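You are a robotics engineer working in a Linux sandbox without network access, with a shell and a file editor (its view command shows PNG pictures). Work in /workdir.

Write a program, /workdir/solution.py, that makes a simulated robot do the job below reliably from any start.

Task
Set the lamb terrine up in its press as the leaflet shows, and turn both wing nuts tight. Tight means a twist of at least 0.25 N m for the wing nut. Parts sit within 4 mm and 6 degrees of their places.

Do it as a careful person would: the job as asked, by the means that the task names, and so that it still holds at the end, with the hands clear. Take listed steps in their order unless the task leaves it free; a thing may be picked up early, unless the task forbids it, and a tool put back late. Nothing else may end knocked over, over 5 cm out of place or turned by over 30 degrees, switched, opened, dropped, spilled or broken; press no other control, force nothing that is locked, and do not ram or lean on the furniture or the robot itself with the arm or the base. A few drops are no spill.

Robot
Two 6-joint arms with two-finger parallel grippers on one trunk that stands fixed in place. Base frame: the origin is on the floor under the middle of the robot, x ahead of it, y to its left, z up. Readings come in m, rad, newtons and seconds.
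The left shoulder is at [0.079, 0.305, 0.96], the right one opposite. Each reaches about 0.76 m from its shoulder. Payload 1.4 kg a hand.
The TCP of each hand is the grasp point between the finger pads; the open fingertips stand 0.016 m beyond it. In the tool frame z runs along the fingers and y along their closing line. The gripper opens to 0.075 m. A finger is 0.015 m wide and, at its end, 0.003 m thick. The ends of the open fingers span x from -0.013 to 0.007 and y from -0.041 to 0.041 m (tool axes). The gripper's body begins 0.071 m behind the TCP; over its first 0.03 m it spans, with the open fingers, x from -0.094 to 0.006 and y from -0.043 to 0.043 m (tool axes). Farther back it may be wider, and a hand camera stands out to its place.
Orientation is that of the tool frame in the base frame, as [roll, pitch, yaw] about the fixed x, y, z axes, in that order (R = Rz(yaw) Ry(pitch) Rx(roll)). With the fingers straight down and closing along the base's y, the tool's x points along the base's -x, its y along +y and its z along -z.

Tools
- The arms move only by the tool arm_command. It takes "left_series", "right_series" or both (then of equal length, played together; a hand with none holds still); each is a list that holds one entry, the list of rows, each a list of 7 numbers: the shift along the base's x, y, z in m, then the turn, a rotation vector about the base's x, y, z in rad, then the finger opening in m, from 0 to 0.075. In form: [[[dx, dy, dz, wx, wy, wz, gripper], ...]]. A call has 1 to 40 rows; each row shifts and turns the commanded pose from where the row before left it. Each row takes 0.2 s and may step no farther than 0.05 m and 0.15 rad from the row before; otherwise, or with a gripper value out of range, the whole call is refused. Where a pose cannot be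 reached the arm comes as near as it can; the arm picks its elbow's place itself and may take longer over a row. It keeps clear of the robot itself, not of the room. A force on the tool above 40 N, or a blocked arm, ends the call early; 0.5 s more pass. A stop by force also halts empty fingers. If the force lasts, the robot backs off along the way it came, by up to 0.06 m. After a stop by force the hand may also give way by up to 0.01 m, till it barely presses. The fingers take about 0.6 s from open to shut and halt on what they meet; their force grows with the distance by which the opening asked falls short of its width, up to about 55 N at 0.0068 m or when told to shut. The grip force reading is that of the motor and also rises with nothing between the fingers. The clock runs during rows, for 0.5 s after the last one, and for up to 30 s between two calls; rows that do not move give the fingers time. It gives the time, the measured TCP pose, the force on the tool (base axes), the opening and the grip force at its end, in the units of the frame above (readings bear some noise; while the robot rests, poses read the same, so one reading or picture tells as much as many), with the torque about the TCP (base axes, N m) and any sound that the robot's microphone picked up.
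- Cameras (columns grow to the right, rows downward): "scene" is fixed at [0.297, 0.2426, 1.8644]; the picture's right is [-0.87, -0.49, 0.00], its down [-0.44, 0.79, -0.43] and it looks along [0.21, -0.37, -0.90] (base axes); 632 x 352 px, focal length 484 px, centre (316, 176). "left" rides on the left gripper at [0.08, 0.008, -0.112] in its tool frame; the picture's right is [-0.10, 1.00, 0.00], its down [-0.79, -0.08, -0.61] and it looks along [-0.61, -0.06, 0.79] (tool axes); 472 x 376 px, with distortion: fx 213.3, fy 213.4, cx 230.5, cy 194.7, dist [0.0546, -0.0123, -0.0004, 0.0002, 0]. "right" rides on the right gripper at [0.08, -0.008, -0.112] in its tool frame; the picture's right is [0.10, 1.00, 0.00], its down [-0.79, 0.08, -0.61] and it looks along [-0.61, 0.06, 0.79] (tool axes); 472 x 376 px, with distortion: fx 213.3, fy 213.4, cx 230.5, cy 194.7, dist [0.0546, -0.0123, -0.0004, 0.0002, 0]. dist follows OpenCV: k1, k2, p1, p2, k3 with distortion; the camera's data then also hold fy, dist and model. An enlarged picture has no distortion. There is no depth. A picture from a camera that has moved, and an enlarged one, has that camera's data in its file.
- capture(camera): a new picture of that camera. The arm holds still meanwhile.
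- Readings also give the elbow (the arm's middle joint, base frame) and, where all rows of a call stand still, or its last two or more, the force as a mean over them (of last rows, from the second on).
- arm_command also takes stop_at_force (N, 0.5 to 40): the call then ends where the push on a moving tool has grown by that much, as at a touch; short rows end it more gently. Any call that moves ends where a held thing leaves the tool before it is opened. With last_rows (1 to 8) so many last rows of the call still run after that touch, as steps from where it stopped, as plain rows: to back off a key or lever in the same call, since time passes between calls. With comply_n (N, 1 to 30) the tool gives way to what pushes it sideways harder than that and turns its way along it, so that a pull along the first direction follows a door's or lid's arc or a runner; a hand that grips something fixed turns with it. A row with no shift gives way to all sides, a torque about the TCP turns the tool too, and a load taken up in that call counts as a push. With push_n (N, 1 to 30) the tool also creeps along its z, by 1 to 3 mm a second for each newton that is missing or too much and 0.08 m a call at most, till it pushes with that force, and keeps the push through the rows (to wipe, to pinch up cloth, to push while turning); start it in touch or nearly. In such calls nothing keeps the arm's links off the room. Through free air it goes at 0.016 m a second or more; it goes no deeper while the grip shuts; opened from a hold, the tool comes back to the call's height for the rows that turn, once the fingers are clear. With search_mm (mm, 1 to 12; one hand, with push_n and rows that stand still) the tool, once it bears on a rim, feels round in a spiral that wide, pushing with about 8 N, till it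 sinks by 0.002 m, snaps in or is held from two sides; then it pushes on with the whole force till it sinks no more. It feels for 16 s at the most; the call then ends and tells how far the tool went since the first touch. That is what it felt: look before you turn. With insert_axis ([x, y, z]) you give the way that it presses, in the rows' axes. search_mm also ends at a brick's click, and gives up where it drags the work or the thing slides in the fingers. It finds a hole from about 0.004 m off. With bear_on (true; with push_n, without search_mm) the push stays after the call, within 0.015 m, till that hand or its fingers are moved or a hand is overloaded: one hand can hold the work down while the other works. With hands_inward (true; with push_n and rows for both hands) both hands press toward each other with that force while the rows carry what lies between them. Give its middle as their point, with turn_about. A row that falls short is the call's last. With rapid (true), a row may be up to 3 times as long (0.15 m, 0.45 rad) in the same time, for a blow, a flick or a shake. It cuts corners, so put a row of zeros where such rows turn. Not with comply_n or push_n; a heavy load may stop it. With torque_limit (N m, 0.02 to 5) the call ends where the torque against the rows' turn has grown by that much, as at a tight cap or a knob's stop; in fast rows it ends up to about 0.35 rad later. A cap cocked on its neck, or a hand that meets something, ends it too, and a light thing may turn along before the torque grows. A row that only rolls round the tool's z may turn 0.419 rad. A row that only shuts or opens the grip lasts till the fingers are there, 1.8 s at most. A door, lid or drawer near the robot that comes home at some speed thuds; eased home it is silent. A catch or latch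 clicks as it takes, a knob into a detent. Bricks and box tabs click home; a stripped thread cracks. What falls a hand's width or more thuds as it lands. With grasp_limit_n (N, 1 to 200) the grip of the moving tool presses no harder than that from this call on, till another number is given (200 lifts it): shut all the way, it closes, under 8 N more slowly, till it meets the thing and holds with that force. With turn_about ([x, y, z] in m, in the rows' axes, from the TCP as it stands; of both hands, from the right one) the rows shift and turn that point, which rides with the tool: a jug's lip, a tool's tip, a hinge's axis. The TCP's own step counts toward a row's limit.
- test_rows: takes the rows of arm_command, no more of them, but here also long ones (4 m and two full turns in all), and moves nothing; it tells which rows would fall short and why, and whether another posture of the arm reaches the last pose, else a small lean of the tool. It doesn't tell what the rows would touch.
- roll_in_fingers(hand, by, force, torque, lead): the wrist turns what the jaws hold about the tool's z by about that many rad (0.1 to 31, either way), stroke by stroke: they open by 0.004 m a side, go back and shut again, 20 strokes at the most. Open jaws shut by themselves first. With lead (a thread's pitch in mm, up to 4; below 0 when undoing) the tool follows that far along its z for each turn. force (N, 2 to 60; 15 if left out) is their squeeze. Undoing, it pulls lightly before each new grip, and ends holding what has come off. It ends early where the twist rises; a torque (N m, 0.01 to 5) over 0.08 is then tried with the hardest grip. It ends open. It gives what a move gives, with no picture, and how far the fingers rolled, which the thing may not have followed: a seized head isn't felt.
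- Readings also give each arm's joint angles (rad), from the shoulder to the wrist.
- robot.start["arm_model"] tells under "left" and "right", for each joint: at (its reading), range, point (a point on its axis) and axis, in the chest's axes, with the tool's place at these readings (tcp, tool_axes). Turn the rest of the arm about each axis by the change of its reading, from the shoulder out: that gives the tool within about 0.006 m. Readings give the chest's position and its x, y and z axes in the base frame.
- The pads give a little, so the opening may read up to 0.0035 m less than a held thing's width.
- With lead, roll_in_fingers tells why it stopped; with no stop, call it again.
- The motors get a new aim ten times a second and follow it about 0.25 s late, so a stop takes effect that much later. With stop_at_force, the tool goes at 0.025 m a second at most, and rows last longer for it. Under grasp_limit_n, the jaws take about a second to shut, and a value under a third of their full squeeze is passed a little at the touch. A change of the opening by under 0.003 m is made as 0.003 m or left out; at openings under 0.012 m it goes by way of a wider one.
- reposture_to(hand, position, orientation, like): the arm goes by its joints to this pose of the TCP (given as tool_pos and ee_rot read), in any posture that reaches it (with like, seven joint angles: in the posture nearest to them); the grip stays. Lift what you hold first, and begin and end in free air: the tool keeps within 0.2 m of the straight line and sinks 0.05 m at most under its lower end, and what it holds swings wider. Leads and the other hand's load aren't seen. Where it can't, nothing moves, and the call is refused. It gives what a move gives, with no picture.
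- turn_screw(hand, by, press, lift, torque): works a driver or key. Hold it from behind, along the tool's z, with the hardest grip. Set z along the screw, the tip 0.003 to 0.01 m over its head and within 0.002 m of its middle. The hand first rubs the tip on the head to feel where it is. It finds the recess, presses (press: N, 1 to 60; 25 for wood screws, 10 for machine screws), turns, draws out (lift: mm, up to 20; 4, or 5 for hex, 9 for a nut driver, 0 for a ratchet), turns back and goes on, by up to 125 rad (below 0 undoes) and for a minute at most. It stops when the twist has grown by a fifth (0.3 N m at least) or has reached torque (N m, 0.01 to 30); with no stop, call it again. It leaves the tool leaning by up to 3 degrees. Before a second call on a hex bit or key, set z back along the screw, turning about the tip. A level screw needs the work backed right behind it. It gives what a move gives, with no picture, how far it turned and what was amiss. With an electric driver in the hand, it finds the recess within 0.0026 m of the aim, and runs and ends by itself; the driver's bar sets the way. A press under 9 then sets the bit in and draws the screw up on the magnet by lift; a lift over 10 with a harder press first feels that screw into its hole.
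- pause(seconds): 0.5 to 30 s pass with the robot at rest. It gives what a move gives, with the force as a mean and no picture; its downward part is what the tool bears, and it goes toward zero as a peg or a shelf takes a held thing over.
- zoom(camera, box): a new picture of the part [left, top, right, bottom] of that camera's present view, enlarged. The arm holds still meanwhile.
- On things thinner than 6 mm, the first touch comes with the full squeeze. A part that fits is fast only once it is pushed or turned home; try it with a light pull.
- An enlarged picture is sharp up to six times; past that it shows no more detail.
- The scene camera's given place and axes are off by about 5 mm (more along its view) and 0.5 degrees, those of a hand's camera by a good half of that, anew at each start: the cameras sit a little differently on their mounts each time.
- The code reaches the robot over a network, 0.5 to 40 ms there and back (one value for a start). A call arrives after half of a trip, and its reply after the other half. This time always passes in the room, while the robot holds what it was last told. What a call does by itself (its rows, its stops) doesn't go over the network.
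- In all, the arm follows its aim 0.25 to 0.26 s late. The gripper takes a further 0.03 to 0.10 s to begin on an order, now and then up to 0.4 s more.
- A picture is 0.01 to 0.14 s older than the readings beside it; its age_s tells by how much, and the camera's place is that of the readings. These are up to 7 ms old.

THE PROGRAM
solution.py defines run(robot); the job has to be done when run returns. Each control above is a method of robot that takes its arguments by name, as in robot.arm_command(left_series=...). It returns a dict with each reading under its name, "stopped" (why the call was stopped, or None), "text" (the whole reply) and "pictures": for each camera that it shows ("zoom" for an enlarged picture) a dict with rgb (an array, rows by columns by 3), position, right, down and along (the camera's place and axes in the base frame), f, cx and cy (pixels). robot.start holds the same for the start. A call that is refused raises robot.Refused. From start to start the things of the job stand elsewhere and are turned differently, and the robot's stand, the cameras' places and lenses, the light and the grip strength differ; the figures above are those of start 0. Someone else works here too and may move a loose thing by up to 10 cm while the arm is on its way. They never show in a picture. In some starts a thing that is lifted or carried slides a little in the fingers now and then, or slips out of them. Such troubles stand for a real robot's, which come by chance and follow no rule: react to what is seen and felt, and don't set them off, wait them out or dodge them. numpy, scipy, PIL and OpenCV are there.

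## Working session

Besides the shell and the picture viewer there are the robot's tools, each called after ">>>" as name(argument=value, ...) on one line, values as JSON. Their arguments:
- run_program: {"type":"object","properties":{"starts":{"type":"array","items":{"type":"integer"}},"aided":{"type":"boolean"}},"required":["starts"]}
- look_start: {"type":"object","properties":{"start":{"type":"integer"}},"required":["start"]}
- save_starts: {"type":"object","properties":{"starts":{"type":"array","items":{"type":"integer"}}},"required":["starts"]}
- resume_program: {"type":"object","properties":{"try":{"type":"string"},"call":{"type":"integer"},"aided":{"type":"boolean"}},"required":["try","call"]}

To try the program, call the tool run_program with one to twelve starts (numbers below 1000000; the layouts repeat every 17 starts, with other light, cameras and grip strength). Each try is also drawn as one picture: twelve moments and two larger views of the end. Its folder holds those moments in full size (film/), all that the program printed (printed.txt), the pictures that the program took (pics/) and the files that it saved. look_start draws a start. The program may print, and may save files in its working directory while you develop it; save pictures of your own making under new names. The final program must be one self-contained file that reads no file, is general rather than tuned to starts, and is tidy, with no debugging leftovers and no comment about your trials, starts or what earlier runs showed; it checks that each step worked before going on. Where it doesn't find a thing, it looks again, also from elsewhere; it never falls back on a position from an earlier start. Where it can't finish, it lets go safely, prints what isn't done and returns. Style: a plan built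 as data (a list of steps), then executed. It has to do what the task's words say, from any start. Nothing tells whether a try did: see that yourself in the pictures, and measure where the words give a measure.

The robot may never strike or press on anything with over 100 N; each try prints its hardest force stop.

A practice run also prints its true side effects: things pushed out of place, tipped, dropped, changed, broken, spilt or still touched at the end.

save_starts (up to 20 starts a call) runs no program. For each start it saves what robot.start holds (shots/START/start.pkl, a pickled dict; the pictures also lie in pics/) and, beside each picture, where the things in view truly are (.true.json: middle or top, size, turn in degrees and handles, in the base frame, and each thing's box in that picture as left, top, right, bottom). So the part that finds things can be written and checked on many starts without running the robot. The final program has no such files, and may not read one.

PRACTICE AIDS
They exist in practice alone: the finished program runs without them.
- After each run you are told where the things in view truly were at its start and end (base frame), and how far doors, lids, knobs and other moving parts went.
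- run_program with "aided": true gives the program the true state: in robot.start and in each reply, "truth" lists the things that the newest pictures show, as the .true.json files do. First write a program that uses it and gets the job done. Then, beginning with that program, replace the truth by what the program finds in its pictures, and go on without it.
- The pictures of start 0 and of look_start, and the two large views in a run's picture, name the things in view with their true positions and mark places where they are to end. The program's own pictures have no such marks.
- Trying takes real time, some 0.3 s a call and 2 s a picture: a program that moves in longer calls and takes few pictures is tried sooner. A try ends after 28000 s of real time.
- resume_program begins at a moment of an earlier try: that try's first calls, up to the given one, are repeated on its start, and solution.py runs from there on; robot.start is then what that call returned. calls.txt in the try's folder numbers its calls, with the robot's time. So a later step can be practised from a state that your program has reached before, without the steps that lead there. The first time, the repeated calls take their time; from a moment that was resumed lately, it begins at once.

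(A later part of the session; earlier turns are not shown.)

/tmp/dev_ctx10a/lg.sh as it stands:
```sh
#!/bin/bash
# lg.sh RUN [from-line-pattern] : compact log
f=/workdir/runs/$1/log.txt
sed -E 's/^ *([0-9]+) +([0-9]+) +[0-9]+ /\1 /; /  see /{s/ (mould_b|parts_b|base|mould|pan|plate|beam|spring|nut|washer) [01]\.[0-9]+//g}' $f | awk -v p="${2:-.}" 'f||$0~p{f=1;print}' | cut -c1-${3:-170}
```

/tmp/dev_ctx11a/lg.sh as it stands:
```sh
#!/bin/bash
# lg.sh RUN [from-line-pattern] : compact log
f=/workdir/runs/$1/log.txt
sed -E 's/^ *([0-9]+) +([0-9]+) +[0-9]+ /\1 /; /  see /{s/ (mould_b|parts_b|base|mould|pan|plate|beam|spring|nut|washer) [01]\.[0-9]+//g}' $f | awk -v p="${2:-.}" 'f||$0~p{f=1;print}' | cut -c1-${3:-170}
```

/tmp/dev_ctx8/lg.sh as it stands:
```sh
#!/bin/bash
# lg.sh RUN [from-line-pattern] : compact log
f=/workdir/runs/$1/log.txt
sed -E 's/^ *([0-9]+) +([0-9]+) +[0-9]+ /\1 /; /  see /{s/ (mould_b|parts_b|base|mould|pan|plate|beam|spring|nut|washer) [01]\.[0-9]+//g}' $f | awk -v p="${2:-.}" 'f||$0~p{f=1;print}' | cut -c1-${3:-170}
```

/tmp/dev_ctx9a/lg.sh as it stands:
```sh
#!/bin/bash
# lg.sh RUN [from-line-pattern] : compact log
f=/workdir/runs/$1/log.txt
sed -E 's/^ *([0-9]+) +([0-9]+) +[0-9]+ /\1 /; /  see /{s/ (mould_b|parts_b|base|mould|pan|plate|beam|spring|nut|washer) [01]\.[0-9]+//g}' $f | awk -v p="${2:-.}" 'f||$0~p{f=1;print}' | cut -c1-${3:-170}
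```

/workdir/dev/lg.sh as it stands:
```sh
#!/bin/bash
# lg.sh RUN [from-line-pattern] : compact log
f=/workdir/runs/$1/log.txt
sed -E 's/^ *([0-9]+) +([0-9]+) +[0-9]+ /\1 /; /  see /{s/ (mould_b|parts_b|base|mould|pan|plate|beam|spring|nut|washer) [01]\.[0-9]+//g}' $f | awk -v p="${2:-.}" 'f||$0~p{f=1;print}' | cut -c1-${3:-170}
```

```bash
cd /workdir/dev; export OMP_NUM_THREADS=1 OPENBLAS_NUM_THREADS=1; cat a_geom.py | head -30; cat c_parts.py
```

```text
"""Sets a terrine up in its press and tightens the two wing nuts."""
import collections
import contextlib
import functools
import itertools

import cv2
import numpy as np
from scipy.linalg import block_diag
from scipy.spatial import ConvexHull
from scipy.spatial.transform import Rotation

# ---------------------------------------------------------------- poses

X_AXIS, Y_AXIS, UP = np.eye(3)
ORIGIN = np.zeros(3)
MM = 0.001
DEG = np.pi / 180


def unit(v):
    v = np.asarray(v, float)
    return v / (np.linalg.norm(v, axis=-1, keepdims=True) + 1e-12)


def skew(v):
    return np.array([[0.0, -v[2], v[1]], [v[2], 0.0, -v[0]], [-v[1], v[0], 0.0]])


def turn(vector):
# ---------------------------------------------------------------- the things

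TABLE = 0.73
BOARD = 0.01
POST, POST_TOP = 0.11, 0.172
FEET = np.array([(x, y, 0) for y in (0.047, -0.047) for x in (0.112, -0.112)])
FINGERTIP = 0.016
WIDE_OPEN, EMPTY = 0.075, 0.0004

# Colours in (log red/green, log blue/green): the middle, the width, and how far a window's glare may shift them.
GLARE = np.float32([-0.55, 0.83])
GREEN = (-0.22, -0.02), (0.14, 0.18), 0.26
BLUE = (-0.42, 0.55), (0.4, 0.35), 0.01
BRASS = (0.31, -0.9), (0.17, 0.22), 0.6
PINE = (0.22, -0.28), (0.1, 0.14), 0.2
WALNUT = (0.3, -0.24), (0.11, 0.15), 0.33
MEAT = (0.36, -0.17), (0.12, 0.13), 0.18
STEEL = (-0.03, 0.05), (0.18, 0.18), 0.22


def add_fittings(shape):
    """The pegs and rails on the parts board."""
    for y in (0.025, 0.085):
        shape.drum(Y_AXIS * y, 0.003, BOARD, BOARD + 0.016)
        shape.block(Y_AXIS * (y - 0.12), 0.036, 0.008, BOARD, BOARD + 0.008)
    return shape


def board_shape(depth, fitted):
    shape = Shape(0.006)
    shape.box(ORIGIN, depth, 0.27, 0, BOARD, 0.002, 0.001, foot=0.5)
    return (add_fittings(shape) if fitted else shape).finish(0.012)


def blocks_shape(*spans):
    """Plain blocks, each given by its lowest and highest corner."""
    shape = Shape(1)
    for low, high in spans:
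        shape.solid(list(itertools.product(*zip(low, high))))
    return shape.finish(0.03)


def base_shape():
    shape = Shape(0.005)
    shape.box(ORIGIN, 0.26, 0.125, 0.003, 0.025, 0.003, 0.0018, foot=0.4)
    for foot in FEET:
        shape.block(foot, 0.008, 0.008, 0, 0.003)
    for sign in (1, -1):
        foot = X_AXIS * sign * POST
        shape.rod(foot, 0.004, 0.034, POST_TOP - 0.031)
        shape.rod(foot, 0.0038, POST_TOP - 0.029, POST_TOP - 0.001, spacing=0.002)
        shape.ring(foot + UP * POST_TOP, 0.0039, 1, fillet=0.0012, kind=OUTLINE, count=24)
        shape.drum(foot, 0.004, 0.025, POST_TOP)
        shape.drum(foot, 0.0075, 0.025, 0.0305)
        for x, y in ((0.05, 0.0495), (0.05, -0.0495), (0.0925, 0.025), (0.0925, -0.025)):
            stud = np.array([sign * x, y, 0.0])
            shape.rod(stud, 0.0035, 0.025, 0.029, spacing=0.002)
            shape.ring(stud + UP * 0.025, 0.0035, -1, kind=OUTLINE, weight=0.6, count=8)
            shape.block(stud, 0.006, 0.006, 0.025, 0.031)
    return shape.finish()


def pan_shape():
    shape = Shape(0.004)
    shape.frame(UP * 0.016, 0.175, 0.089, 0.008, 1, 1, 0.0005)
    shape.frame(UP * 0.016, 0.171, 0.085, 0.007, 1, -1, 0.0005)
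    shape.frame(ORIGIN, 0.175, 0.089, 0.008, -1, 1, 0.002, weight=0.5)
    shape.walls(0.175, 0.089, 0.002, 0, 0.016)
    shape.block(ORIGIN, 0.175, 0.089, 0, 0.005)
    for sign in (1, -1):
        for rib in ((Y_AXIS * sign * 0.032, 0.075, 0.003), (X_AXIS * sign * 0.078, 0.003, 0.038)):
            shape.box(*rib, 0.005, 0.009, 0, 0.0012, foot=0)
            shape.frame(rib[0] + UP * 0.005, *rib[1:], 0, -1, weight=0.6)
    return shape.finish()


def mould_shape():
    shape = Shape(0.004)
    shape.box(ORIGIN, 0.15, 0.058, 0, 0.06, 0.005, 0.001, foot=0.5, solid=False)
    shape.frame(UP * 0.06, 0.144, 0.052, 0.004, 1, -1, 0.0005)
    shape.frame(UP * 0.046, 0.144, 0.052, 0.004, 1, -1, 0, INNER, 0.7)
    shape.walls(0.15, 0.058, 0.003, 0, 0.06)
    shape.block(ORIGIN, 0.15, 0.058, 0, 0.046)
    return shape.finish()


def plate_shape():
    shape = Shape(0.004)
    shape.box(ORIGIN, 0.142, 0.05, 0, 0.008, 0.002, 0.001, foot=0.7)
    shape.box(ORIGIN, 0.1, 0.023, 0.008, 0.036, 0.002, 0.001, foot=0)
    shape.frame(UP * 0.008, 0.1, 0.023, 0.002, 1, 1, 0, INNER, 0.7)
    return shape.finish()


def beam_shape():
    shape = Shape(0.004)
    shape.box(ORIGIN, 0.25, 0.03, 0, 0.016)
    for sign in (1, -1):
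        shape.ring(np.array([sign * POST, 0, 0.016]), 0.0045, 1, 0, count=20)
        shape.ring(np.array([sign * POST, 0, 0]), 0.0045, -1, 0, count=20)
    return shape.finish()


def add_tube(shape, radius, bore, height, fillet):
    for z, facing in ((height, 1), (0.0, -1)):
        shape.ring(UP * z, radius, facing, 1, fillet, count=32)
        shape.ring(UP * z, bore, facing, 0, count=20)
    shape.rod(ORIGIN, radius, fillet, height - fillet)
    shape.drum(ORIGIN, radius, 0, height)


def tube_shape(*sizes):
    shape = Shape(0.0015)
    add_tube(shape, *sizes)
    return shape.finish(0.004)


def nut_shape():
    shape = Shape(0.0018)
    add_tube(shape, 0.008, 0.0042, 0.0105, 0.0004)
    wing = np.array([(5.3, 2.0), (8.3, 2.5), (14, 3.9), (20.6, 10.4), (21.5, 13), (20.7, 17.4), (19.3, 19.1),
                     (17.2, 19.8), (10.3, 17.6), (5.3, 10.6)]) * MM
    for sign in (1, -1):
        rim = np.c_[sign * wing[:, 0], np.zeros(len(wing)), wing[:, 1]]
        for side in (Y_AXIS, -Y_AXIS):
            for a, b in zip(rim[1:], rim[2:]):
                shape.line(a + side * 0.0018, b + side * 0.0018, side, np.cross(Y_AXIS, b - a) * sign)
        for k in (4, 6):
            faces = (np.cross(Y_AXIS, rim[j + 1] - rim[j]) * sign for j in (k - 1, k))
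            shape.line(rim[k] - Y_AXIS * 0.0018, rim[k] + Y_AXIS * 0.0018, *faces, kind=OUTLINE)
        shape.solid(np.r_[rim + Y_AXIS * 0.0018, rim - Y_AXIS * 0.0018])
    return shape.finish(0.004)


def add_fingers(shape, half):
    # Along the finger: its z, the x of its trailing edge and its thickness.
    sections = np.array([(16, -6.1, 2.9), (-11.4, -30.9, 7.6), (-48, -69, 22.5), (-72, -94, 22.5)]) * MM
    outline = np.array([(5.3, 15.4, -30.5), (5.15, 7.63, -11.4), (4.95, 2.86, 16), (4.95, 0.1, 16), (-6.1, 0.05, 16),
                        (-25.1, 0.15, -5)]) * MM + Y_AXIS * half
    for sign in (1, -1):
        for pair in (sections[:2], sections[1:]):
            shape.solid([(x, sign * (half + y), z) for z, back, thick in pair for x in (back, 0.0051) for y in (0, thick)])
        for a, b, spacing in zip(outline, outline[1:], (1.5, 1, 0.25, 1, 1.5)):
            shape.line(a * [1, sign, 1], b * [1, sign, 1], X_AXIS, X_AXIS, spacing=spacing * MM)


@functools.lru_cache(maxsize=None)
def gripper_shape(gap_mm=None, outer=True):
    """The hand in its tool frame: with fingers if a gap is given, and if outer with its camera, wrist and a margin."""
    shape, margin = Shape(0.001), 0.003 * outer
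    if gap_mm is not None:
        add_fingers(shape, gap_mm * MM / 2)
    shape.block(X_AXIS * -0.044, 0.1 + 2 * margin, 0.086 + 2 * margin, -0.101, -0.071 + margin)
    shape.block(X_AXIS * -0.007, 0.026, 0.086, -0.071, -0.0625)
    shape.drum(X_AXIS * -0.044, 0.034 + margin, -0.17, -0.101)
    if outer:
        shape.block(X_AXIS * -0.044, 0.1, 0.09, -0.26, -0.17)
        shape.block(X_AXIS * 0.04, 0.07, 0.03, -0.14, -0.118)
        shape.solid([(x * MM, y, z * MM) for x, z in ((95, -98), (64, -122), (111, -119), (80, -143))
                     for y in (0.026, -0.026)])
    return shape.finish(0.012)


class Grasp:
    """A way to hold a thing: the tool's pose in the thing's frame, with the point that the pads meet at."""

    def __init__(self, tool, point, width, opening, cost):
        self.tool, self.point, self.width, self.opening, self.cost = tool, np.array(point, float), width, opening, cost
        self.pinch = apply(inverse(tool), self.point)

    def moved(self, tool):
        """The same pinch with the tool at another pose in the thing's frame."""
        return Grasp(tool, apply(tool, self.pinch), self.width, self.opening, 0.0)


def pinches(points, width, opening, leans, depths, closing=Y_AXIS, cost=0.0, lean_cost=0.3, above=UP):
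    """Grasps from above at these points, leaning about the closing line, with the tips so deep past the point."""
    grasps = []
    for point, lean, depth, sign in itertools.product(points, leans, depths, (1, -1)):
        along = turn(closing * lean * DEG) @ -above
        rotation = np.c_[np.cross(sign * closing, along), sign * closing, along]
        tool = pose(np.array(point) + along * (depth - FINGERTIP), rotation) @ pose(X_AXIS * (0.0005 + 0.2 * depth))
        price = cost + lean_cost * (lean / 45) ** 2 + 8 * abs(point[0]) + 250 * (max(depths) - depth)
        grasps.append(Grasp(tool, point, width, opening, price))
    return grasps


class Kind:
    """What all things of one sort share: shape, colour, symmetry, ways to lie and to be held, and load on a hand."""

    def __init__(self, shape, colour, paint, spins=2, flips=False, rolls=(0,), grasps=(), load=0.02, skews=(), rocks=(),
                 ragged=False):
        self.shape, self.colour, self.grasps, self.load = shape, colour, list(grasps), load
        # A ragged thing follows its shape only roughly, so one view leaves its distance and its tilt open.
        self.ragged = ragged
        self.slack = spread_of((4, 0.2, 0.6), (0, 18, 2)) if ragged else spread_of(0.15, 0.012 / shape.size)
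        # By how many degrees the closing line may be askew, and by how many a thing that is set down rights itself.
        self.skews, self.rocks = skews, rocks
        self.paint = np.array(list(itertools.product(*paint))) * MM
        self.round, self.small, self.long = spins > 2, shape.size < 0.06, shape.size > 0.22
        self.rests = [turned(X_AXIS * roll * DEG) for roll in rolls]
        overturns = [np.eye(4), turned(X_AXIS * np.pi, shape.middle)][:1 + flips]
        self.symmetries = np.array([over @ turned(UP * 2 * np.pi * k / spins) for over in overturns for k in range(spins)])

    def support(self, contour, place):
        """How well a view bears out a thing of this kind at a place in the camera's frame (0 to 1)."""
        if not self.small:
            return contour.support()
        likeness = contour.view.likeness(contour.view.project(apply(place, self.paint)), self.colour).mean()
        close = contour.view.f * MM > 4 * place[2, 3]
        if close and self.ragged:
            return min(1.0, contour.support() * (0.3 + likeness))
        return contour.support() * min(1.0, (0.75 if close else 0.3) + 1.2 * likeness)


def make_kinds():
    def row(half, count):
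        return np.linspace(-half, half, count)

    def along(offsets, z):
        return [(x * MM, 0, z * MM) for x in offsets]

    def clear_of(shape, grasps, gripper, room):
        gaps = clearance(gripper, np.array([grasp.tool for grasp in grasps]), [(shape, np.eye(4))])
        return list(itertools.compress(grasps, gaps > room))

    leans = range(-50, 51, 10)
    base, beam = base_shape(), beam_shape()
    posts = [grasp for heading in range(-60, 61, 10) for grasp in pinches(
        [(POST, 0, 0.125), (POST, 0, 0.105)], 0.008, 0.045, range(-85, 86, 5), [0.016], turn(UP * heading * DEG)[0],
        lean_cost=0)]
    bars = pinches(along([0, 30, 55], 9), 0.03, 0.045, leans, [0.006, 0.004, 0.0015])
    tips = pinches(along([0], 14), 0.043, 0.057, range(-130, 131, 10), [0.004, 0.0025], X_AXIS, lean_cost=0.05)
    coils = pinches(along([0], 20), 0.018, 0.03, range(0, 91, 10), [0.006, 0.004])
    ends = pinches(along([0], 15), 0.03, 0.044, [0], [0.004, 0.001], UP, 0.8, above=Y_AXIS)
    hub = [grasp for side in (Y_AXIS, -Y_AXIS) for grasp in pinches(
        [side * 0.005 + UP * 0.0053], 0.0105, 0.021, range(-30, 31, 10), [0.004, 0.002], UP, 0.3, above=side)]
    return {
        "mould board": Kind(board_shape(0.22, False), PINE, (row(104, 6), row(129, 6), [10])),
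        "parts board": Kind(board_shape(0.2, True), PINE, (row(94, 6), row(129, 6), [10]), spins=1),
        "base": Kind(base, GREEN, (row(120, 6), row(55, 4), [25]), load=1.075,
                     grasps=clear_of(base, posts, gripper_shape(45), 0.012)),
        "pan": Kind(pan_shape(), STEEL, (row(70, 5), row(24, 3), [5]), load=0.2, skews=(5, 10, 15), grasps=pinches(
            [(x, 0.0435, 0.012) for x in (0, 0.012, -0.012)], 0.002, 0.013, leans, [0.0045])),
        "mould": Kind(mould_shape(), MEAT, (row(60, 6), row(14, 3), [46]), load=0.5, skews=(5, 10), grasps=pinches(
            along([0, 6, 12, 24], 50), 0.058, WIDE_OPEN, leans, [0.012])),
        "plate": Kind(plate_shape(), WALNUT, (row(44, 6), row(7, 3), [36]), load=0.1, skews=(6, 12), grasps=pinches(
            along([0, 6, 15, 30, 42], 29), 0.023, 0.038, [-55, *leans, 55], [0.01])),
        "beam": Kind(beam, WALNUT, (row(95, 8), row(10, 3), [16]), flips=True, rolls=(0, 30), load=0.1,
                     skews=(5, 10, 15), grasps=clear_of(beam, bars, gripper_shape(), 0.006)),
        "spring": Kind(tube_shape(0.0088, 0.0055, 0.03, 0.0005), BLUE, (row(5, 2), row(5, 2), [5, 15, 25]), 24, True,
                       (0, 90, 65), coils + ends, skews=(10,), rocks=(5, 10), ragged=True),
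        "washer": Kind(tube_shape(0.012, 0.0043, 0.003, 0.0002), STEEL, (row(6, 2), row(6, 2), [3]), 24, True,
                       grasps=pinches(along([0], 1.5), 0.024, 0.036, range(0, 51, 10), [0.004, 0.0008, -0.0003])),
        "nut": Kind(nut_shape(), BRASS, ([-16, -13, -10, 10, 13, 16], [0], [9, 13]), rolls=(0, 90), grasps=tips + hub,
                    skews=(5,), rocks=(8, 16)),
    }
```

```bash
cd /workdir/dev; cat e_arm.py f_belief.py
```

```text
# ---------------------------------------------------------------- arms

def spins(axis, angles):
    """Rotation matrices about one coordinate axis, for an array of angles."""
    i, j = (axis + 1) % 3, (axis + 2) % 3
    out = np.zeros(np.shape(angles) + (3, 3))
    out[..., axis, axis] = 1
    out[..., i, i] = out[..., j, j] = np.cos(angles)
    out[..., j, i] = np.sin(angles)
    out[..., i, j] = -out[..., j, i]
    return out


class Chain:
    """One arm's kinematics. Angles count from the posture with the arm ahead and the fingers straight down."""
    JOINTS = [0, 1, 3, 4, 5, 6]
    AXES = [2, 1, 1, 1, 0, 2]
    REFERENCE = np.array([0, 0, 1, 1, 1, 0]) * np.pi / 2

    def __init__(self, model, chest):
        at, limits, points, axes = (np.array(model[key])[self.JOINTS] for key in ("at", "range", "point", "axis"))
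        moved, places, signs = pose(chest), [], []
        for point, axis, angle, k in zip(points, unit(axes), self.REFERENCE - at, self.AXES):
            places.append(apply(moved, point))
            signs.append(np.sign(moved[k, :3] @ axis))
            moved = moved @ pose(point, turn(axis * angle)) @ pose(-point)
        wrist = np.array([places[5][0], places[0][1], places[4][2]])
        self.limits = np.sort((limits - self.REFERENCE[:, None]) * np.array(signs)[:, None], 1)
        self.foot = places[0]
        self.links = np.diff([*places[:4], wrist, wrist, apply(moved, model["tcp"])], axis=0) * [1, 0, 1]
        self.down = np.diag([-1.0, 1.0, -1.0])
        self.slants = np.arctan2(self.links[1:3, 0], self.links[1:3, 2])
        self.straight = self.slants[0] - self.slants[1]

    def frames(self, angles):
        """For postures, the tool's pose and each joint's place and axis."""
        angles = np.asarray(angles, float)
        rotation, place, places, axes = np.eye(3), self.foot + np.zeros(angles.shape[:-1] + (3,)), [], []
        for k, axis in enumerate(self.AXES):
            rotation = rotation @ spins(axis, angles[..., k])
            places.append(place)
            axes.append(rotation[..., axis])
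            place = place + rotation @ self.links[k]
        return pose(place, rotation @ self.down), np.stack(places, -2), np.stack(axes, -2)

    def tool(self, angles):
        return self.frames(angles)[0]

    def solve(self, tools):
        """The postures for tool poses, and how far each stays from full stretch (about rad; below zero if beyond)."""
        rotation = tools[..., :3, :3] @ self.down
        wrist = tools[..., :3, 3] - rotation @ self.links[5] - self.foot
        heading = np.arctan2(wrist[..., 1], wrist[..., 0])
        local = spins(2, -heading) @ rotation
        pitch = np.arctan2(local[..., 0, 2], local[..., 2, 2])
        side = np.arcsin(np.clip(-local[..., 1, 2], -1, 1))
        roll = np.arctan2(local[..., 1, 0], local[..., 1, 1])
        span = (spins(2, -heading) @ wrist[..., None])[..., 0] - spins(1, pitch) @ self.links[3] - self.links[0]
        upper, fore = np.linalg.norm(self.links[1:3], axis=1)
        length = np.maximum(np.linalg.norm(span, axis=-1), 1e-6)
        bend = np.arccos(np.clip((length ** 2 - upper ** 2 - fore ** 2) / (2 * upper * fore), -1, 1))
        slope = np.arctan2(span[..., 0], span[..., 2]) - np.arctan2(fore * np.sin(bend), upper + fore * np.cos(bend))
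        shoulder, elbow = slope - self.slants[0], bend + self.straight
        angles = np.stack([heading, shoulder, elbow, wrap(pitch - shoulder - elbow), side, roll], -1)
        return angles, 5 * (upper + fore - length)

    def margin(self, angles):
        return np.minimum(angles - self.limits[:, 0], self.limits[:, 1] - angles).min(-1)

    def within_limits(self, angles):
        """The postures with no joint at its end; the tool keeps its point and gives up some of its lean."""
        point = self.tool(angles)[:, :3, 3]
        for _ in range(3):
            angles = np.clip(angles, *(self.limits + [0.015, -0.015]).T)
            tool, places, axes = self.frames(angles)
            levers = np.cross(axes, tool[:, None, :3, 3] - places)[:, :3]
            angles[:, :3] += ((point - tool[:, :3, 3])[:, None] @ np.linalg.pinv(levers, 0.03))[:, 0]
        return angles


class Trunk:
    """The trunk, which stands a little off its reported pose. Its place takes reported poses to true ones."""

    def __init__(self, start, belief):
        self.chest, self.error = np.array(start["chest position"]), np.zeros(6)
        belief.add(self, spread_of((8, 8, 4), (1, 1, 1.5)))

    def place(self, step=None):
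        return nudged(np.eye(4), self.error + (0 if step is None else step[self.slot]), self.chest)

    def twists(self):
        return self.belief.rows(self, twist_about(self.chest))

    def correct(self, step):
        self.error = self.error + step[self.slot]


class Hand:
    """One arm: what it reads, what it was last told, and how far its readings are believed to be off.

    Its errors are, for each joint, an offset, a flex under gravity and a play, and a small wander of the tool."""
    STIFFNESS = np.array([80, 80, 80, 10, 10, 10])
    WANDER = spread_of(1.0, 0.25)

    def __init__(self, name, start, trunk, belief):
        self.name, self.side, self.trunk = name, 1 if name == "left" else -1, trunk
        self.chain = Chain(start["arm_model"][name], trunk.chest)
        self.errors, self.play, self.trim, self.load = np.zeros(24), np.zeros(6), np.zeros(6), 0.0
        self.errors[6:12] = np.array([0, 0.5, 0.3, 7, 4, 0]) * 1e-3
        belief.add(self, np.r_[np.array([30, 25, 20, 45, 30, 30, 0, 1.2, 1.2, 3.5, 5, 3, *[2.5] * 6]) * 1e-3, self.WANDER])
        self.noted = np.zeros(6)
        self.note(start)
        self.aim, self.opening, self.held, self.daring = self.angles, WIDE_OPEN, None, False
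        self.camera = Camera(name, start["pictures"][name], belief, self)
        self.rest = pose((0.09, self.side * 0.52, 1.0), turn(UP * self.side * 1.43) @ self.chain.down)

    def note(self, reply, way=()):
        """Takes in the readings of a reply, after a move by way of these postures."""
        self.gap, self.joints = reply[self.name + "_finger_gap"], reply[self.name + "_joint angles"]
        self.set_reading(pose(reply[self.name + "_tool_pos"],
                              Rotation.from_euler("xyz", reply[self.name + "_ee_rot"]).as_matrix()))
        changes = np.diff([self.noted, *way, self.angles], axis=0)
        for change in changes:
            self.play = np.clip(self.play + change / 0.01, -1, 1)
        self.wander(np.exp(-0.02 - np.linalg.norm(changes, axis=1).sum() / 0.4))
        self.noted = self.angles

    def holds(self, width):
        """Whether the fingers have shut on something of this width."""
        return -0.0035 < self.gap - width < 0.002 + 0.04 * width and self.gap > EMPTY

    def set_reading(self, read):
        self.read, self.angles = read, self.chain.solve(read)[0]

    def wander(self, kept):
        """Forgets all but this share of the tool's wander."""
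        self.errors[18:] *= kept
        self.belief.redefine(self, self.belief.rows(self, np.diag(np.r_[np.ones(18), np.full(6, kept)])))
        self.loosen(np.sqrt(1 - kept ** 2))

    def loosen(self, times):
        """Allows for so many times the usual wander."""
        self.belief.loosen(self.belief.rows(self, np.eye(24)[18:]).T * self.WANDER * times)

    def torques(self, angles, load=None):
        """The torques of gravity at the joints: of the arm's own weight, and of its load."""
        tool, places, axes = self.chain.frames(angles)
        load = self.load if load is None else load
        joint = np.moveaxis(places, -2, 0)
        weights = [(0.9, (joint[1] + joint[2]) / 2, 1), (0.9, (joint[2] + joint[3]) / 2, 2), (0.4, joint[3], 2),
                   (0.4, joint[5], 4), (0.9, tool[..., :3, :] @ [-0.03, 0, -0.12, 1], 5), (load, tool[..., :3, 3], 5)]
        lever = np.cross(-9.81 * UP, axes)
        torques = [mass * np.sum((point[..., None, :] - places) * lever, -1) * (np.arange(6) <= last)
                   for mass, point, last in weights]
        return sum(torques[:-1]), torques[-1]

    def bias(self, angles, errors):
        return errors[:6] + errors[6:12] * sum(self.torques(angles)) + errors[12:18] * self.play

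    def tool_at(self, angles, step=None):
        """Where the tool truly is at these readings."""
        errors = self.errors if step is None else self.errors + step[self.slot]
        tool = self.trunk.place(step) @ self.chain.tool(angles + self.bias(angles, errors))
        return pose(tool[..., :3, 3] + errors[18:21], turn(errors[21:]) @ tool[..., :3, :3])

    def place(self, step=None):
        return self.tool_at(self.angles, step)

    def twists(self):
        tool, places, axes = self.chain.frames(self.angles + self.bias(self.angles, self.errors))
        joints = np.c_[np.cross(places, axes), axes].T
        return self.trunk.twists() + self.belief.rows(self, np.c_[
            joints, joints * sum(self.torques(self.angles)), joints * self.play, twist_about(tool[:3, 3])])

    def correct(self, step):
        self.errors = self.errors + step[self.slot]

    def postures(self, tools, load=0.0):
        """About the readings at which the tool truly has these poses, and how far they stay from the arm's limits."""
        true, stretch = self.chain.solve(inverse(self.trunk.place()) @ tools)
        angles = true - self.bias(self.angles, self.errors)
        margin = np.where(stretch > 0.005, np.minimum(stretch, self.chain.margin(angles)), -1.0)
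        if load > 0.15:
            aims = angles - self.torques(angles, load)[1] / self.STIFFNESS
            margin = np.minimum(margin, 0.025 + np.minimum(self.chain.margin(aims), aims[..., 2] - self.chain.straight))
        return angles, margin

    def exact(self, tools):
        """The readings at which the tool truly has these poses."""
        angles = first = self.postures(tools)[0]
        for _ in range(3):
            angles = angles + first - self.postures(self.tool_at(angles))[0]
        return angles

    def detour(self, angles, offset):
        """The postures on a straight way by this offset, and as far toward the shoulder as it takes to reach there."""
        tool = self.chain.tool(angles)
        offsets = offset + np.arange(0, 0.3, 0.01)[:, None] * unit((self.chain.foot - tool[:3, 3]) * [1, 1, 0])
        offset = offsets[np.argmax(self.chain.solve(shifted(tool, offsets))[1] > 0.08)] * offset.any()
        postures = self.chain.solve(shifted(tool, np.linspace(ORIGIN, offset, int(np.linalg.norm(offset) / 0.012) + 2)))[0]
        return np.clip(postures, *(self.chain.limits + [0.03, -0.03]).T)

    def aims(self, postures, loads=None):
        """What the arm is to be told so that it comes to these postures in spite of its load and its friction."""
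        return postures - self.torques(postures, loads)[1] / self.STIFFNESS + self.trim

    def told(self):
        """The posture that the present aim stands for."""
        posture = self.angles
        for _ in range(4):
            posture = posture + self.aim - self.aims(posture)
        return posture

    def steps(self, postures):
        """The tool's shifts and turns from each of these postures to the next."""
        tools = self.chain.tool(postures)
        return np.array([difference(b, a) for a, b in zip(tools, tools[1:])])

    def arm_shape(self):
        """The forearm and the upper arm, roughly, in the base frame."""
        shape, joints = Shape(1), self.chain.frames(self.angles)[1]
        for ends in (joints[1:3], joints[2:4]):
            shape.solid([end + 0.06 * sign * axis for end in ends for sign in (1, -1) for axis in np.eye(3)])
        return shape.finish(0.03)


def line(a, b, step, step_turn=0.1):
    """Poses from a, which is left out, straight to b."""
    change = difference(b, a)
    count = int(max(np.linalg.norm(change[:3]) / step, np.linalg.norm(change[3:]) / step_turn)) + 1
    return np.array([nudged(a, change * (k + 1) / count) for k in range(count)])

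# ---------------------------------------------------------------- what the robot believes

# The support at which a view counts at all, shows a thing that is expected, finds one, and leaves no doubt.
SUPPORTED, SEEN, FOUND, SURE = 0.27, 0.38, 0.5, 0.7


class Belief:
    """One Gaussian estimate over the cameras' mounts, the arms' errors and the poses of all things.

    A member has a slot in the state. Its place(step) is its pose after a step of the state, its twists() the
    derivative of that pose, and its correct(step) takes the step for good."""

    def __init__(self):
        self.covariance = np.zeros((0, 0))
        self.members = []
        self.random = np.random.default_rng(0)

    def add(self, member, spread):
        member.belief, member.slot = self, slice(len(self.covariance), len(self.covariance) + len(spread))
        self.covariance = block_diag(self.covariance, np.diag(np.square(spread)))
        self.members.append(member)

    def rows(self, member, block):
        out = np.zeros((len(block), len(self.covariance)))
        out[:, member.slot] = block
        return out

    def correct(self, step):
        for member in self.members:
            member.correct(step)

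    def loosen(self, columns):
        """Adds noise; each column is one independent cause of it."""
        self.covariance += columns @ columns.T

    def redefine(self, member, rows):
        """The member's error becomes these rows times the state's error."""
        change = np.eye(len(self.covariance))
        change[member.slot] = rows
        self.covariance = change @ self.covariance @ change.T

    def tie(self, rows, misses, spread):
        """Takes in that the rows times the state's error are these misses, unless that is too unlikely."""
        weights = np.linalg.inv(rows @ self.covariance @ rows.T + np.diag(np.square(spread)))
        if misses @ weights @ misses < 20:
            gain = self.covariance @ rows.T @ weights
            self.covariance -= gain @ rows @ self.covariance
            self.correct(gain @ misses)

    def doubt(self, thing, eye):
        """The standard deviation of a thing's place as an eye sees it, in its worst direction."""
        rows = np.linalg.solve(twist_about(thing.centre()), thing.twists() - eye.twists())[:3]
        return np.sqrt(np.linalg.eigvalsh(rows @ self.covariance @ rows.T)[-1])

    def observe(self, view, eye, things, covers, wanted=()):
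        """Fits the things to a view, leaving out those that it doesn't bear out. Returns each one's support."""
        size = len(self.covariance)
        root = np.linalg.cholesky((self.covariance + self.covariance.T) / 2 + 1e-14 * np.eye(size))
        back = inverse(eye.place())
        things, supports = list(things), {}
        while things:
            slacks = [thing.slack(eye.place()[:3, 3]) for thing in things]
            twists = []
            for k, thing in enumerate(things):
                own = np.zeros((6, 6 * len(things)))
                own[:, 6 * k:6 * k + 6] = twist_about(thing.centre()) @ slacks[k]
                twists.append(twist_about(back[:3, 3], back[:3, :3]) @ np.c_[(thing.twists() - eye.twists()) @ root, own])

            def places(whitened):
                step, own_steps = root @ whitened[:size], map(np.dot, slacks, whitened[size:].reshape(-1, 6))
                camera = inverse(eye.place(step))
                return [camera @ nudged(t.place(step), own, t.centre(step)) for t, own in zip(things, own_steps)]

            whitened, information, contours = fit_edges(view, [t.shape for t in things], places, twists, covers, self.random)
            seen = {thing: thing.support(contour, place) for thing, contour, place in zip(things, contours, places(whitened))
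                    if len(contour.index) >= 8}
            supports.update(seen)
            doubtful = [thing for thing in seen if seen[thing] < SUPPORTED]
            if not doubtful:
                self.covariance = root @ np.linalg.inv(information)[:size, :size] @ root.T
                self.correct(root @ whitened[:size])
                break
            doubtful = [thing for thing in doubtful if thing not in wanted] or doubtful
            things = [thing for thing in seen if thing not in doubtful]
        return supports


class Thing:
    """A thing of the job. Its pose is kept in the base frame, or in the tool frame of the hand that holds it."""

    def __init__(self, name, kind, belief):
        self.name, self.kind, self.shape = name, kind, kind.shape
        self.pose = self.hand = self.grasp = self.seat = None
        # How well it showed when it was found; 1 once a hand's camera has borne it out.
        self.merit, self.inspected, self.wound = 0.0, False, 0.0
        belief.add(self, np.zeros(6))

    def own_pose(self, step):
        return self.pose if step is None else nudged(self.pose, step[self.slot], apply(self.pose, self.shape.middle))

    def place(self, step=None):
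        return self.hand.place(step) @ self.own_pose(step) if self.hand else self.own_pose(step)

    def centre(self, step=None):
        return apply(self.place(step), self.shape.middle)

    def own_twists(self):
        return twist_about(self.centre(), self.hand.place()[:3, :3] if self.hand else np.eye(3))

    def twists(self):
        return self.belief.rows(self, self.own_twists()) + (self.hand.twists() if self.hand else 0)

    def correct(self, step):
        if self.pose is not None:
            self.pose = self.own_pose(step)

    def loosen(self, spread, about=None):
        """Allows for a chance move: a shift, and a turn about the thing's middle or another of its points."""
        lever = ORIGIN if about is None else self.pose[:3, :3] @ (about - self.shape.middle)
        self.belief.loosen(self.belief.rows(self, (twist_about(lever) * spread).T).T)

    def set(self, place, spread, eye=None):
        """Forgets where the thing was: it is at this place, as seen by this eye."""
        self.hand, self.pose, self.inspected = None, place, False
        self.belief.redefine(self, np.linalg.solve(self.own_twists(), eye.twists()) if eye else 0)
        self.loosen(spread)

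    def grip(self, hand, grasp):
        """The fingers have shut on the thing and brought it midway between them; square too, unless they stand wide."""
        own = inverse(hand.place()) @ self.place()
        pinch, closing = apply(own, grasp.point), own[:3, :3] @ grasp.tool[:3, 1]
        askew = not self.kind.small and hand.gap > grasp.width + MM
        self.pose = nudged(own, np.r_[-pinch * Y_AXIS, turn_vector(align(closing, Y_AXIS)) * (0.2 if askew else 1)], pinch)
        self.hand, self.grasp, hand.held = hand, grasp, self
        self.belief.redefine(self, 0)
        self.loosen(spread_of((1.5, 0.3, 1.5), 2.5 if self.kind.small else 3.5 if askew else (2, 3, 1)), grasp.point)

    def hold(self):
        """The grasp as it is now."""
        return Grasp(inverse(self.pose), self.grasp.point, self.grasp.width, self.grasp.opening, 0.0)

    def release(self):
        """The thing stays where the hand has brought it."""
        place, twists = self.place(), self.twists()
        self.hand.held, self.hand.load = None, 0.0
        self.hand, self.pose = None, place
        self.belief.redefine(self, np.linalg.solve(self.own_twists(), twists))

    def slack(self, eye):
        """The ways in which the thing may seem off in one view alone, as no model of a shape is exact."""
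        ray, axis = unit(self.centre() - eye), self.place()[:3, 2]
        across = unit(np.cross(ray, axis))
        return block_diag(*(np.c_[first, across, np.cross(first, across)] for first in (ray, axis))) * self.kind.slack

    def support(self, contour, place):
        return self.kind.support(contour, place)


class Fingers:
    """A hand's own fingers, as something for its camera to see."""

    def __init__(self, hand):
        self.shape, self.place, self.twists = gripper_shape(round(hand.gap / MM, 1), False), hand.place, hand.twists

    def centre(self, step=None):
        return self.place(step)[:3, 3]

    def slack(self, eye):
        return np.diag(spread_of(0.15, 0.05))

    def support(self, contour, place):
        return contour.support()


class Camera:
    """A camera that is fixed in the room or rides on a hand, some way off its reported pose."""

    def __init__(self, name, picture, belief, hand=None):
        self.name, self.hand = name, hand
        self.lens = picture
        self.pose = self.mount = inverse(hand.read) @ camera_pose(picture) if hand else camera_pose(picture)
        self.cast = np.zeros(2)
        belief.add(self, spread_of(2.5, 0.35) if hand else spread_of(7, 0.5))

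    def place(self, step=None):
        own = self.pose if step is None else nudged(self.pose, step[self.slot])
        return self.hand.place(step) @ own if self.hand else own

    def twists(self):
        axes = self.hand.place()[:3, :3] if self.hand else np.eye(3)
        return self.belief.rows(self, twist_about(self.place()[:3, 3], axes)) + (self.hand.twists() if self.hand else 0)

    def correct(self, step):
        self.pose = nudged(self.pose, step[self.slot])

    def pixels(self, points):
        """Where the points lie in this camera's plain picture."""
        points = apply(inverse(self.place()), points)
        flat = np.clip(points[:, :2] / np.maximum(points[:, 2:], 0.02), -1.5, 1.5)
        first, second = (0, 0) if self.lens.get("dist") is None else self.lens["dist"][:2]
        square = np.sum(flat ** 2, 1, keepdims=True)
        return flat * (1 + first * square + second * square ** 2) * self.lens["f"] + [self.lens["cx"], self.lens["cy"]]

    def box(self, points):
        """The box to enlarge so as to show these points."""
        size = np.array(self.lens["rgb"].shape[1::-1])
        pixels = np.clip(self.pixels(points), 0, size)
        half = size / 2 * np.clip(np.max(np.ptp(pixels, axis=0) / size), 1 / 6, 1)
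        middle = np.clip((pixels.min(0) + pixels.max(0)) / 2, half, size - half)
        return [int(round(edge)) for edge in np.r_[middle - half, middle + half]]
```

```bash
cd /workdir/dev; cp -r /workdir/dev /tmp/dev_ctx12a 2>/dev/null; ./lg.sh ../runs/027_start60 "" 210 | tail -42
```

```text
82 set_down plate [592 63 740 t0 y23]
84   settle 2.3 1.5 4.5 a0.5 > 1x > 0.3 -0.8 0.7 a0.2
85   see 23 left f527 z2.4 *plate 0.91(1 5 1|5/5)
88   settle -0.5 -0.6 -4.7 a0.4 > 2x > -0.9 1.1 0.3 a0.2
90   bear -0.1 dz [-3.64]
90 let_go left
93   see 24 left f626 z2.1 *plate 0.91(2 5 -0|1/0)
106   see 25 scene f1480 z2.3
106   see 26 scene f1480 z1.9
106 inspect spring
108   see 27 right f945 z1.8 *spring 0.95(2 6 1|89/90)
113   see 28 left f1279 z1.7 *spring 0.31(2 6 1|89/90)
116   see 29 left f975 z2.9 *spring 0.59(-3 -41 -1|90/0)
116   crossing [array([-1.  , -0.08,  0.02]), array([-0.08, -1.  ,  0.  ])] rays 118 None
119   see 30 right f1124 z1.2 *spring 0.02(-3 -41 -1|90/0)
122   see 31 right f1301 z1.8 *spring 0.98(0 5 2|90/90)
122   crossing [array([-0.08, -1.  ,  0.  ]), array([-1.  , -0.07,  0.  ])] rays 88 None
124   see 32 right f1296 z2.8 *spring 0.59(1 5 1|90/90)
126   see 33 right f1033 z1.3 *spring 0.61(3 -5 4|89/90)
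126   crossing [array([-1.  , -0.07,  0.  ]), array([-0.29, -0.96,  0.01])] rays 67 None
126 carry_base
129   see 34 left f358 z1.8 *base 0.76(2 5 -0|0/0)
131   see 35 right f351 z3.1 *base 0.78(2 5 -0|0/0)
133   see 36 left f334 z2.7 *base 0.89(2 5 -0|0/0)
134   see 37 right f298 z0.8 *base 0.87(2 5 -0|0/0)
138   settle 0.9 1.7 5.0 a0.4 2.5 -0.4 6.0 a0.7 > 4x > -0.2 -0.2 -1.4 a0.2 -0.8 -0.1 -3.4 a0.5
139   shut [7.3, 7.3]
140 STOPPED stopped in row 11 (left hand): the held thing left the tool; the commanded pose is now the measured one
140 TEXT ['stopped in row 11 (left hand): the held thing left the tool; the commanded pose is now the measured one']
141   bear 0.0 dz [-0.29 -0.41]
144   see 38 left f396 z-1.0 
145 END       ~~~~~~~^^^^^^^^^^^^^^^^^^^^^^^^^^^^^^^^^^^^^^^^^^^^^^^^^^^^^^^^^^^^^^^^^^^^^^^^^^^^^^^^^^^^^^
  File "solution.py", line 1270, in guesses
    view = view.part(apply(back, np.r_[spots[::37], spots[::37] + UP * 0.07]), scale)
  File "solution.py", line 587, in part
    left, top = np.clip(pixels.min(0) - 8, 0, [self.width - 16, self.height - 16]).astype(int)
                        ~~~~~~~~~~^^^
    return umr_minimum(a, axis, None, out, keepdims, initial, where)
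ValueError: zero-size array to reduction operation minimum which has no identity

145 STATE 99 call 145
```

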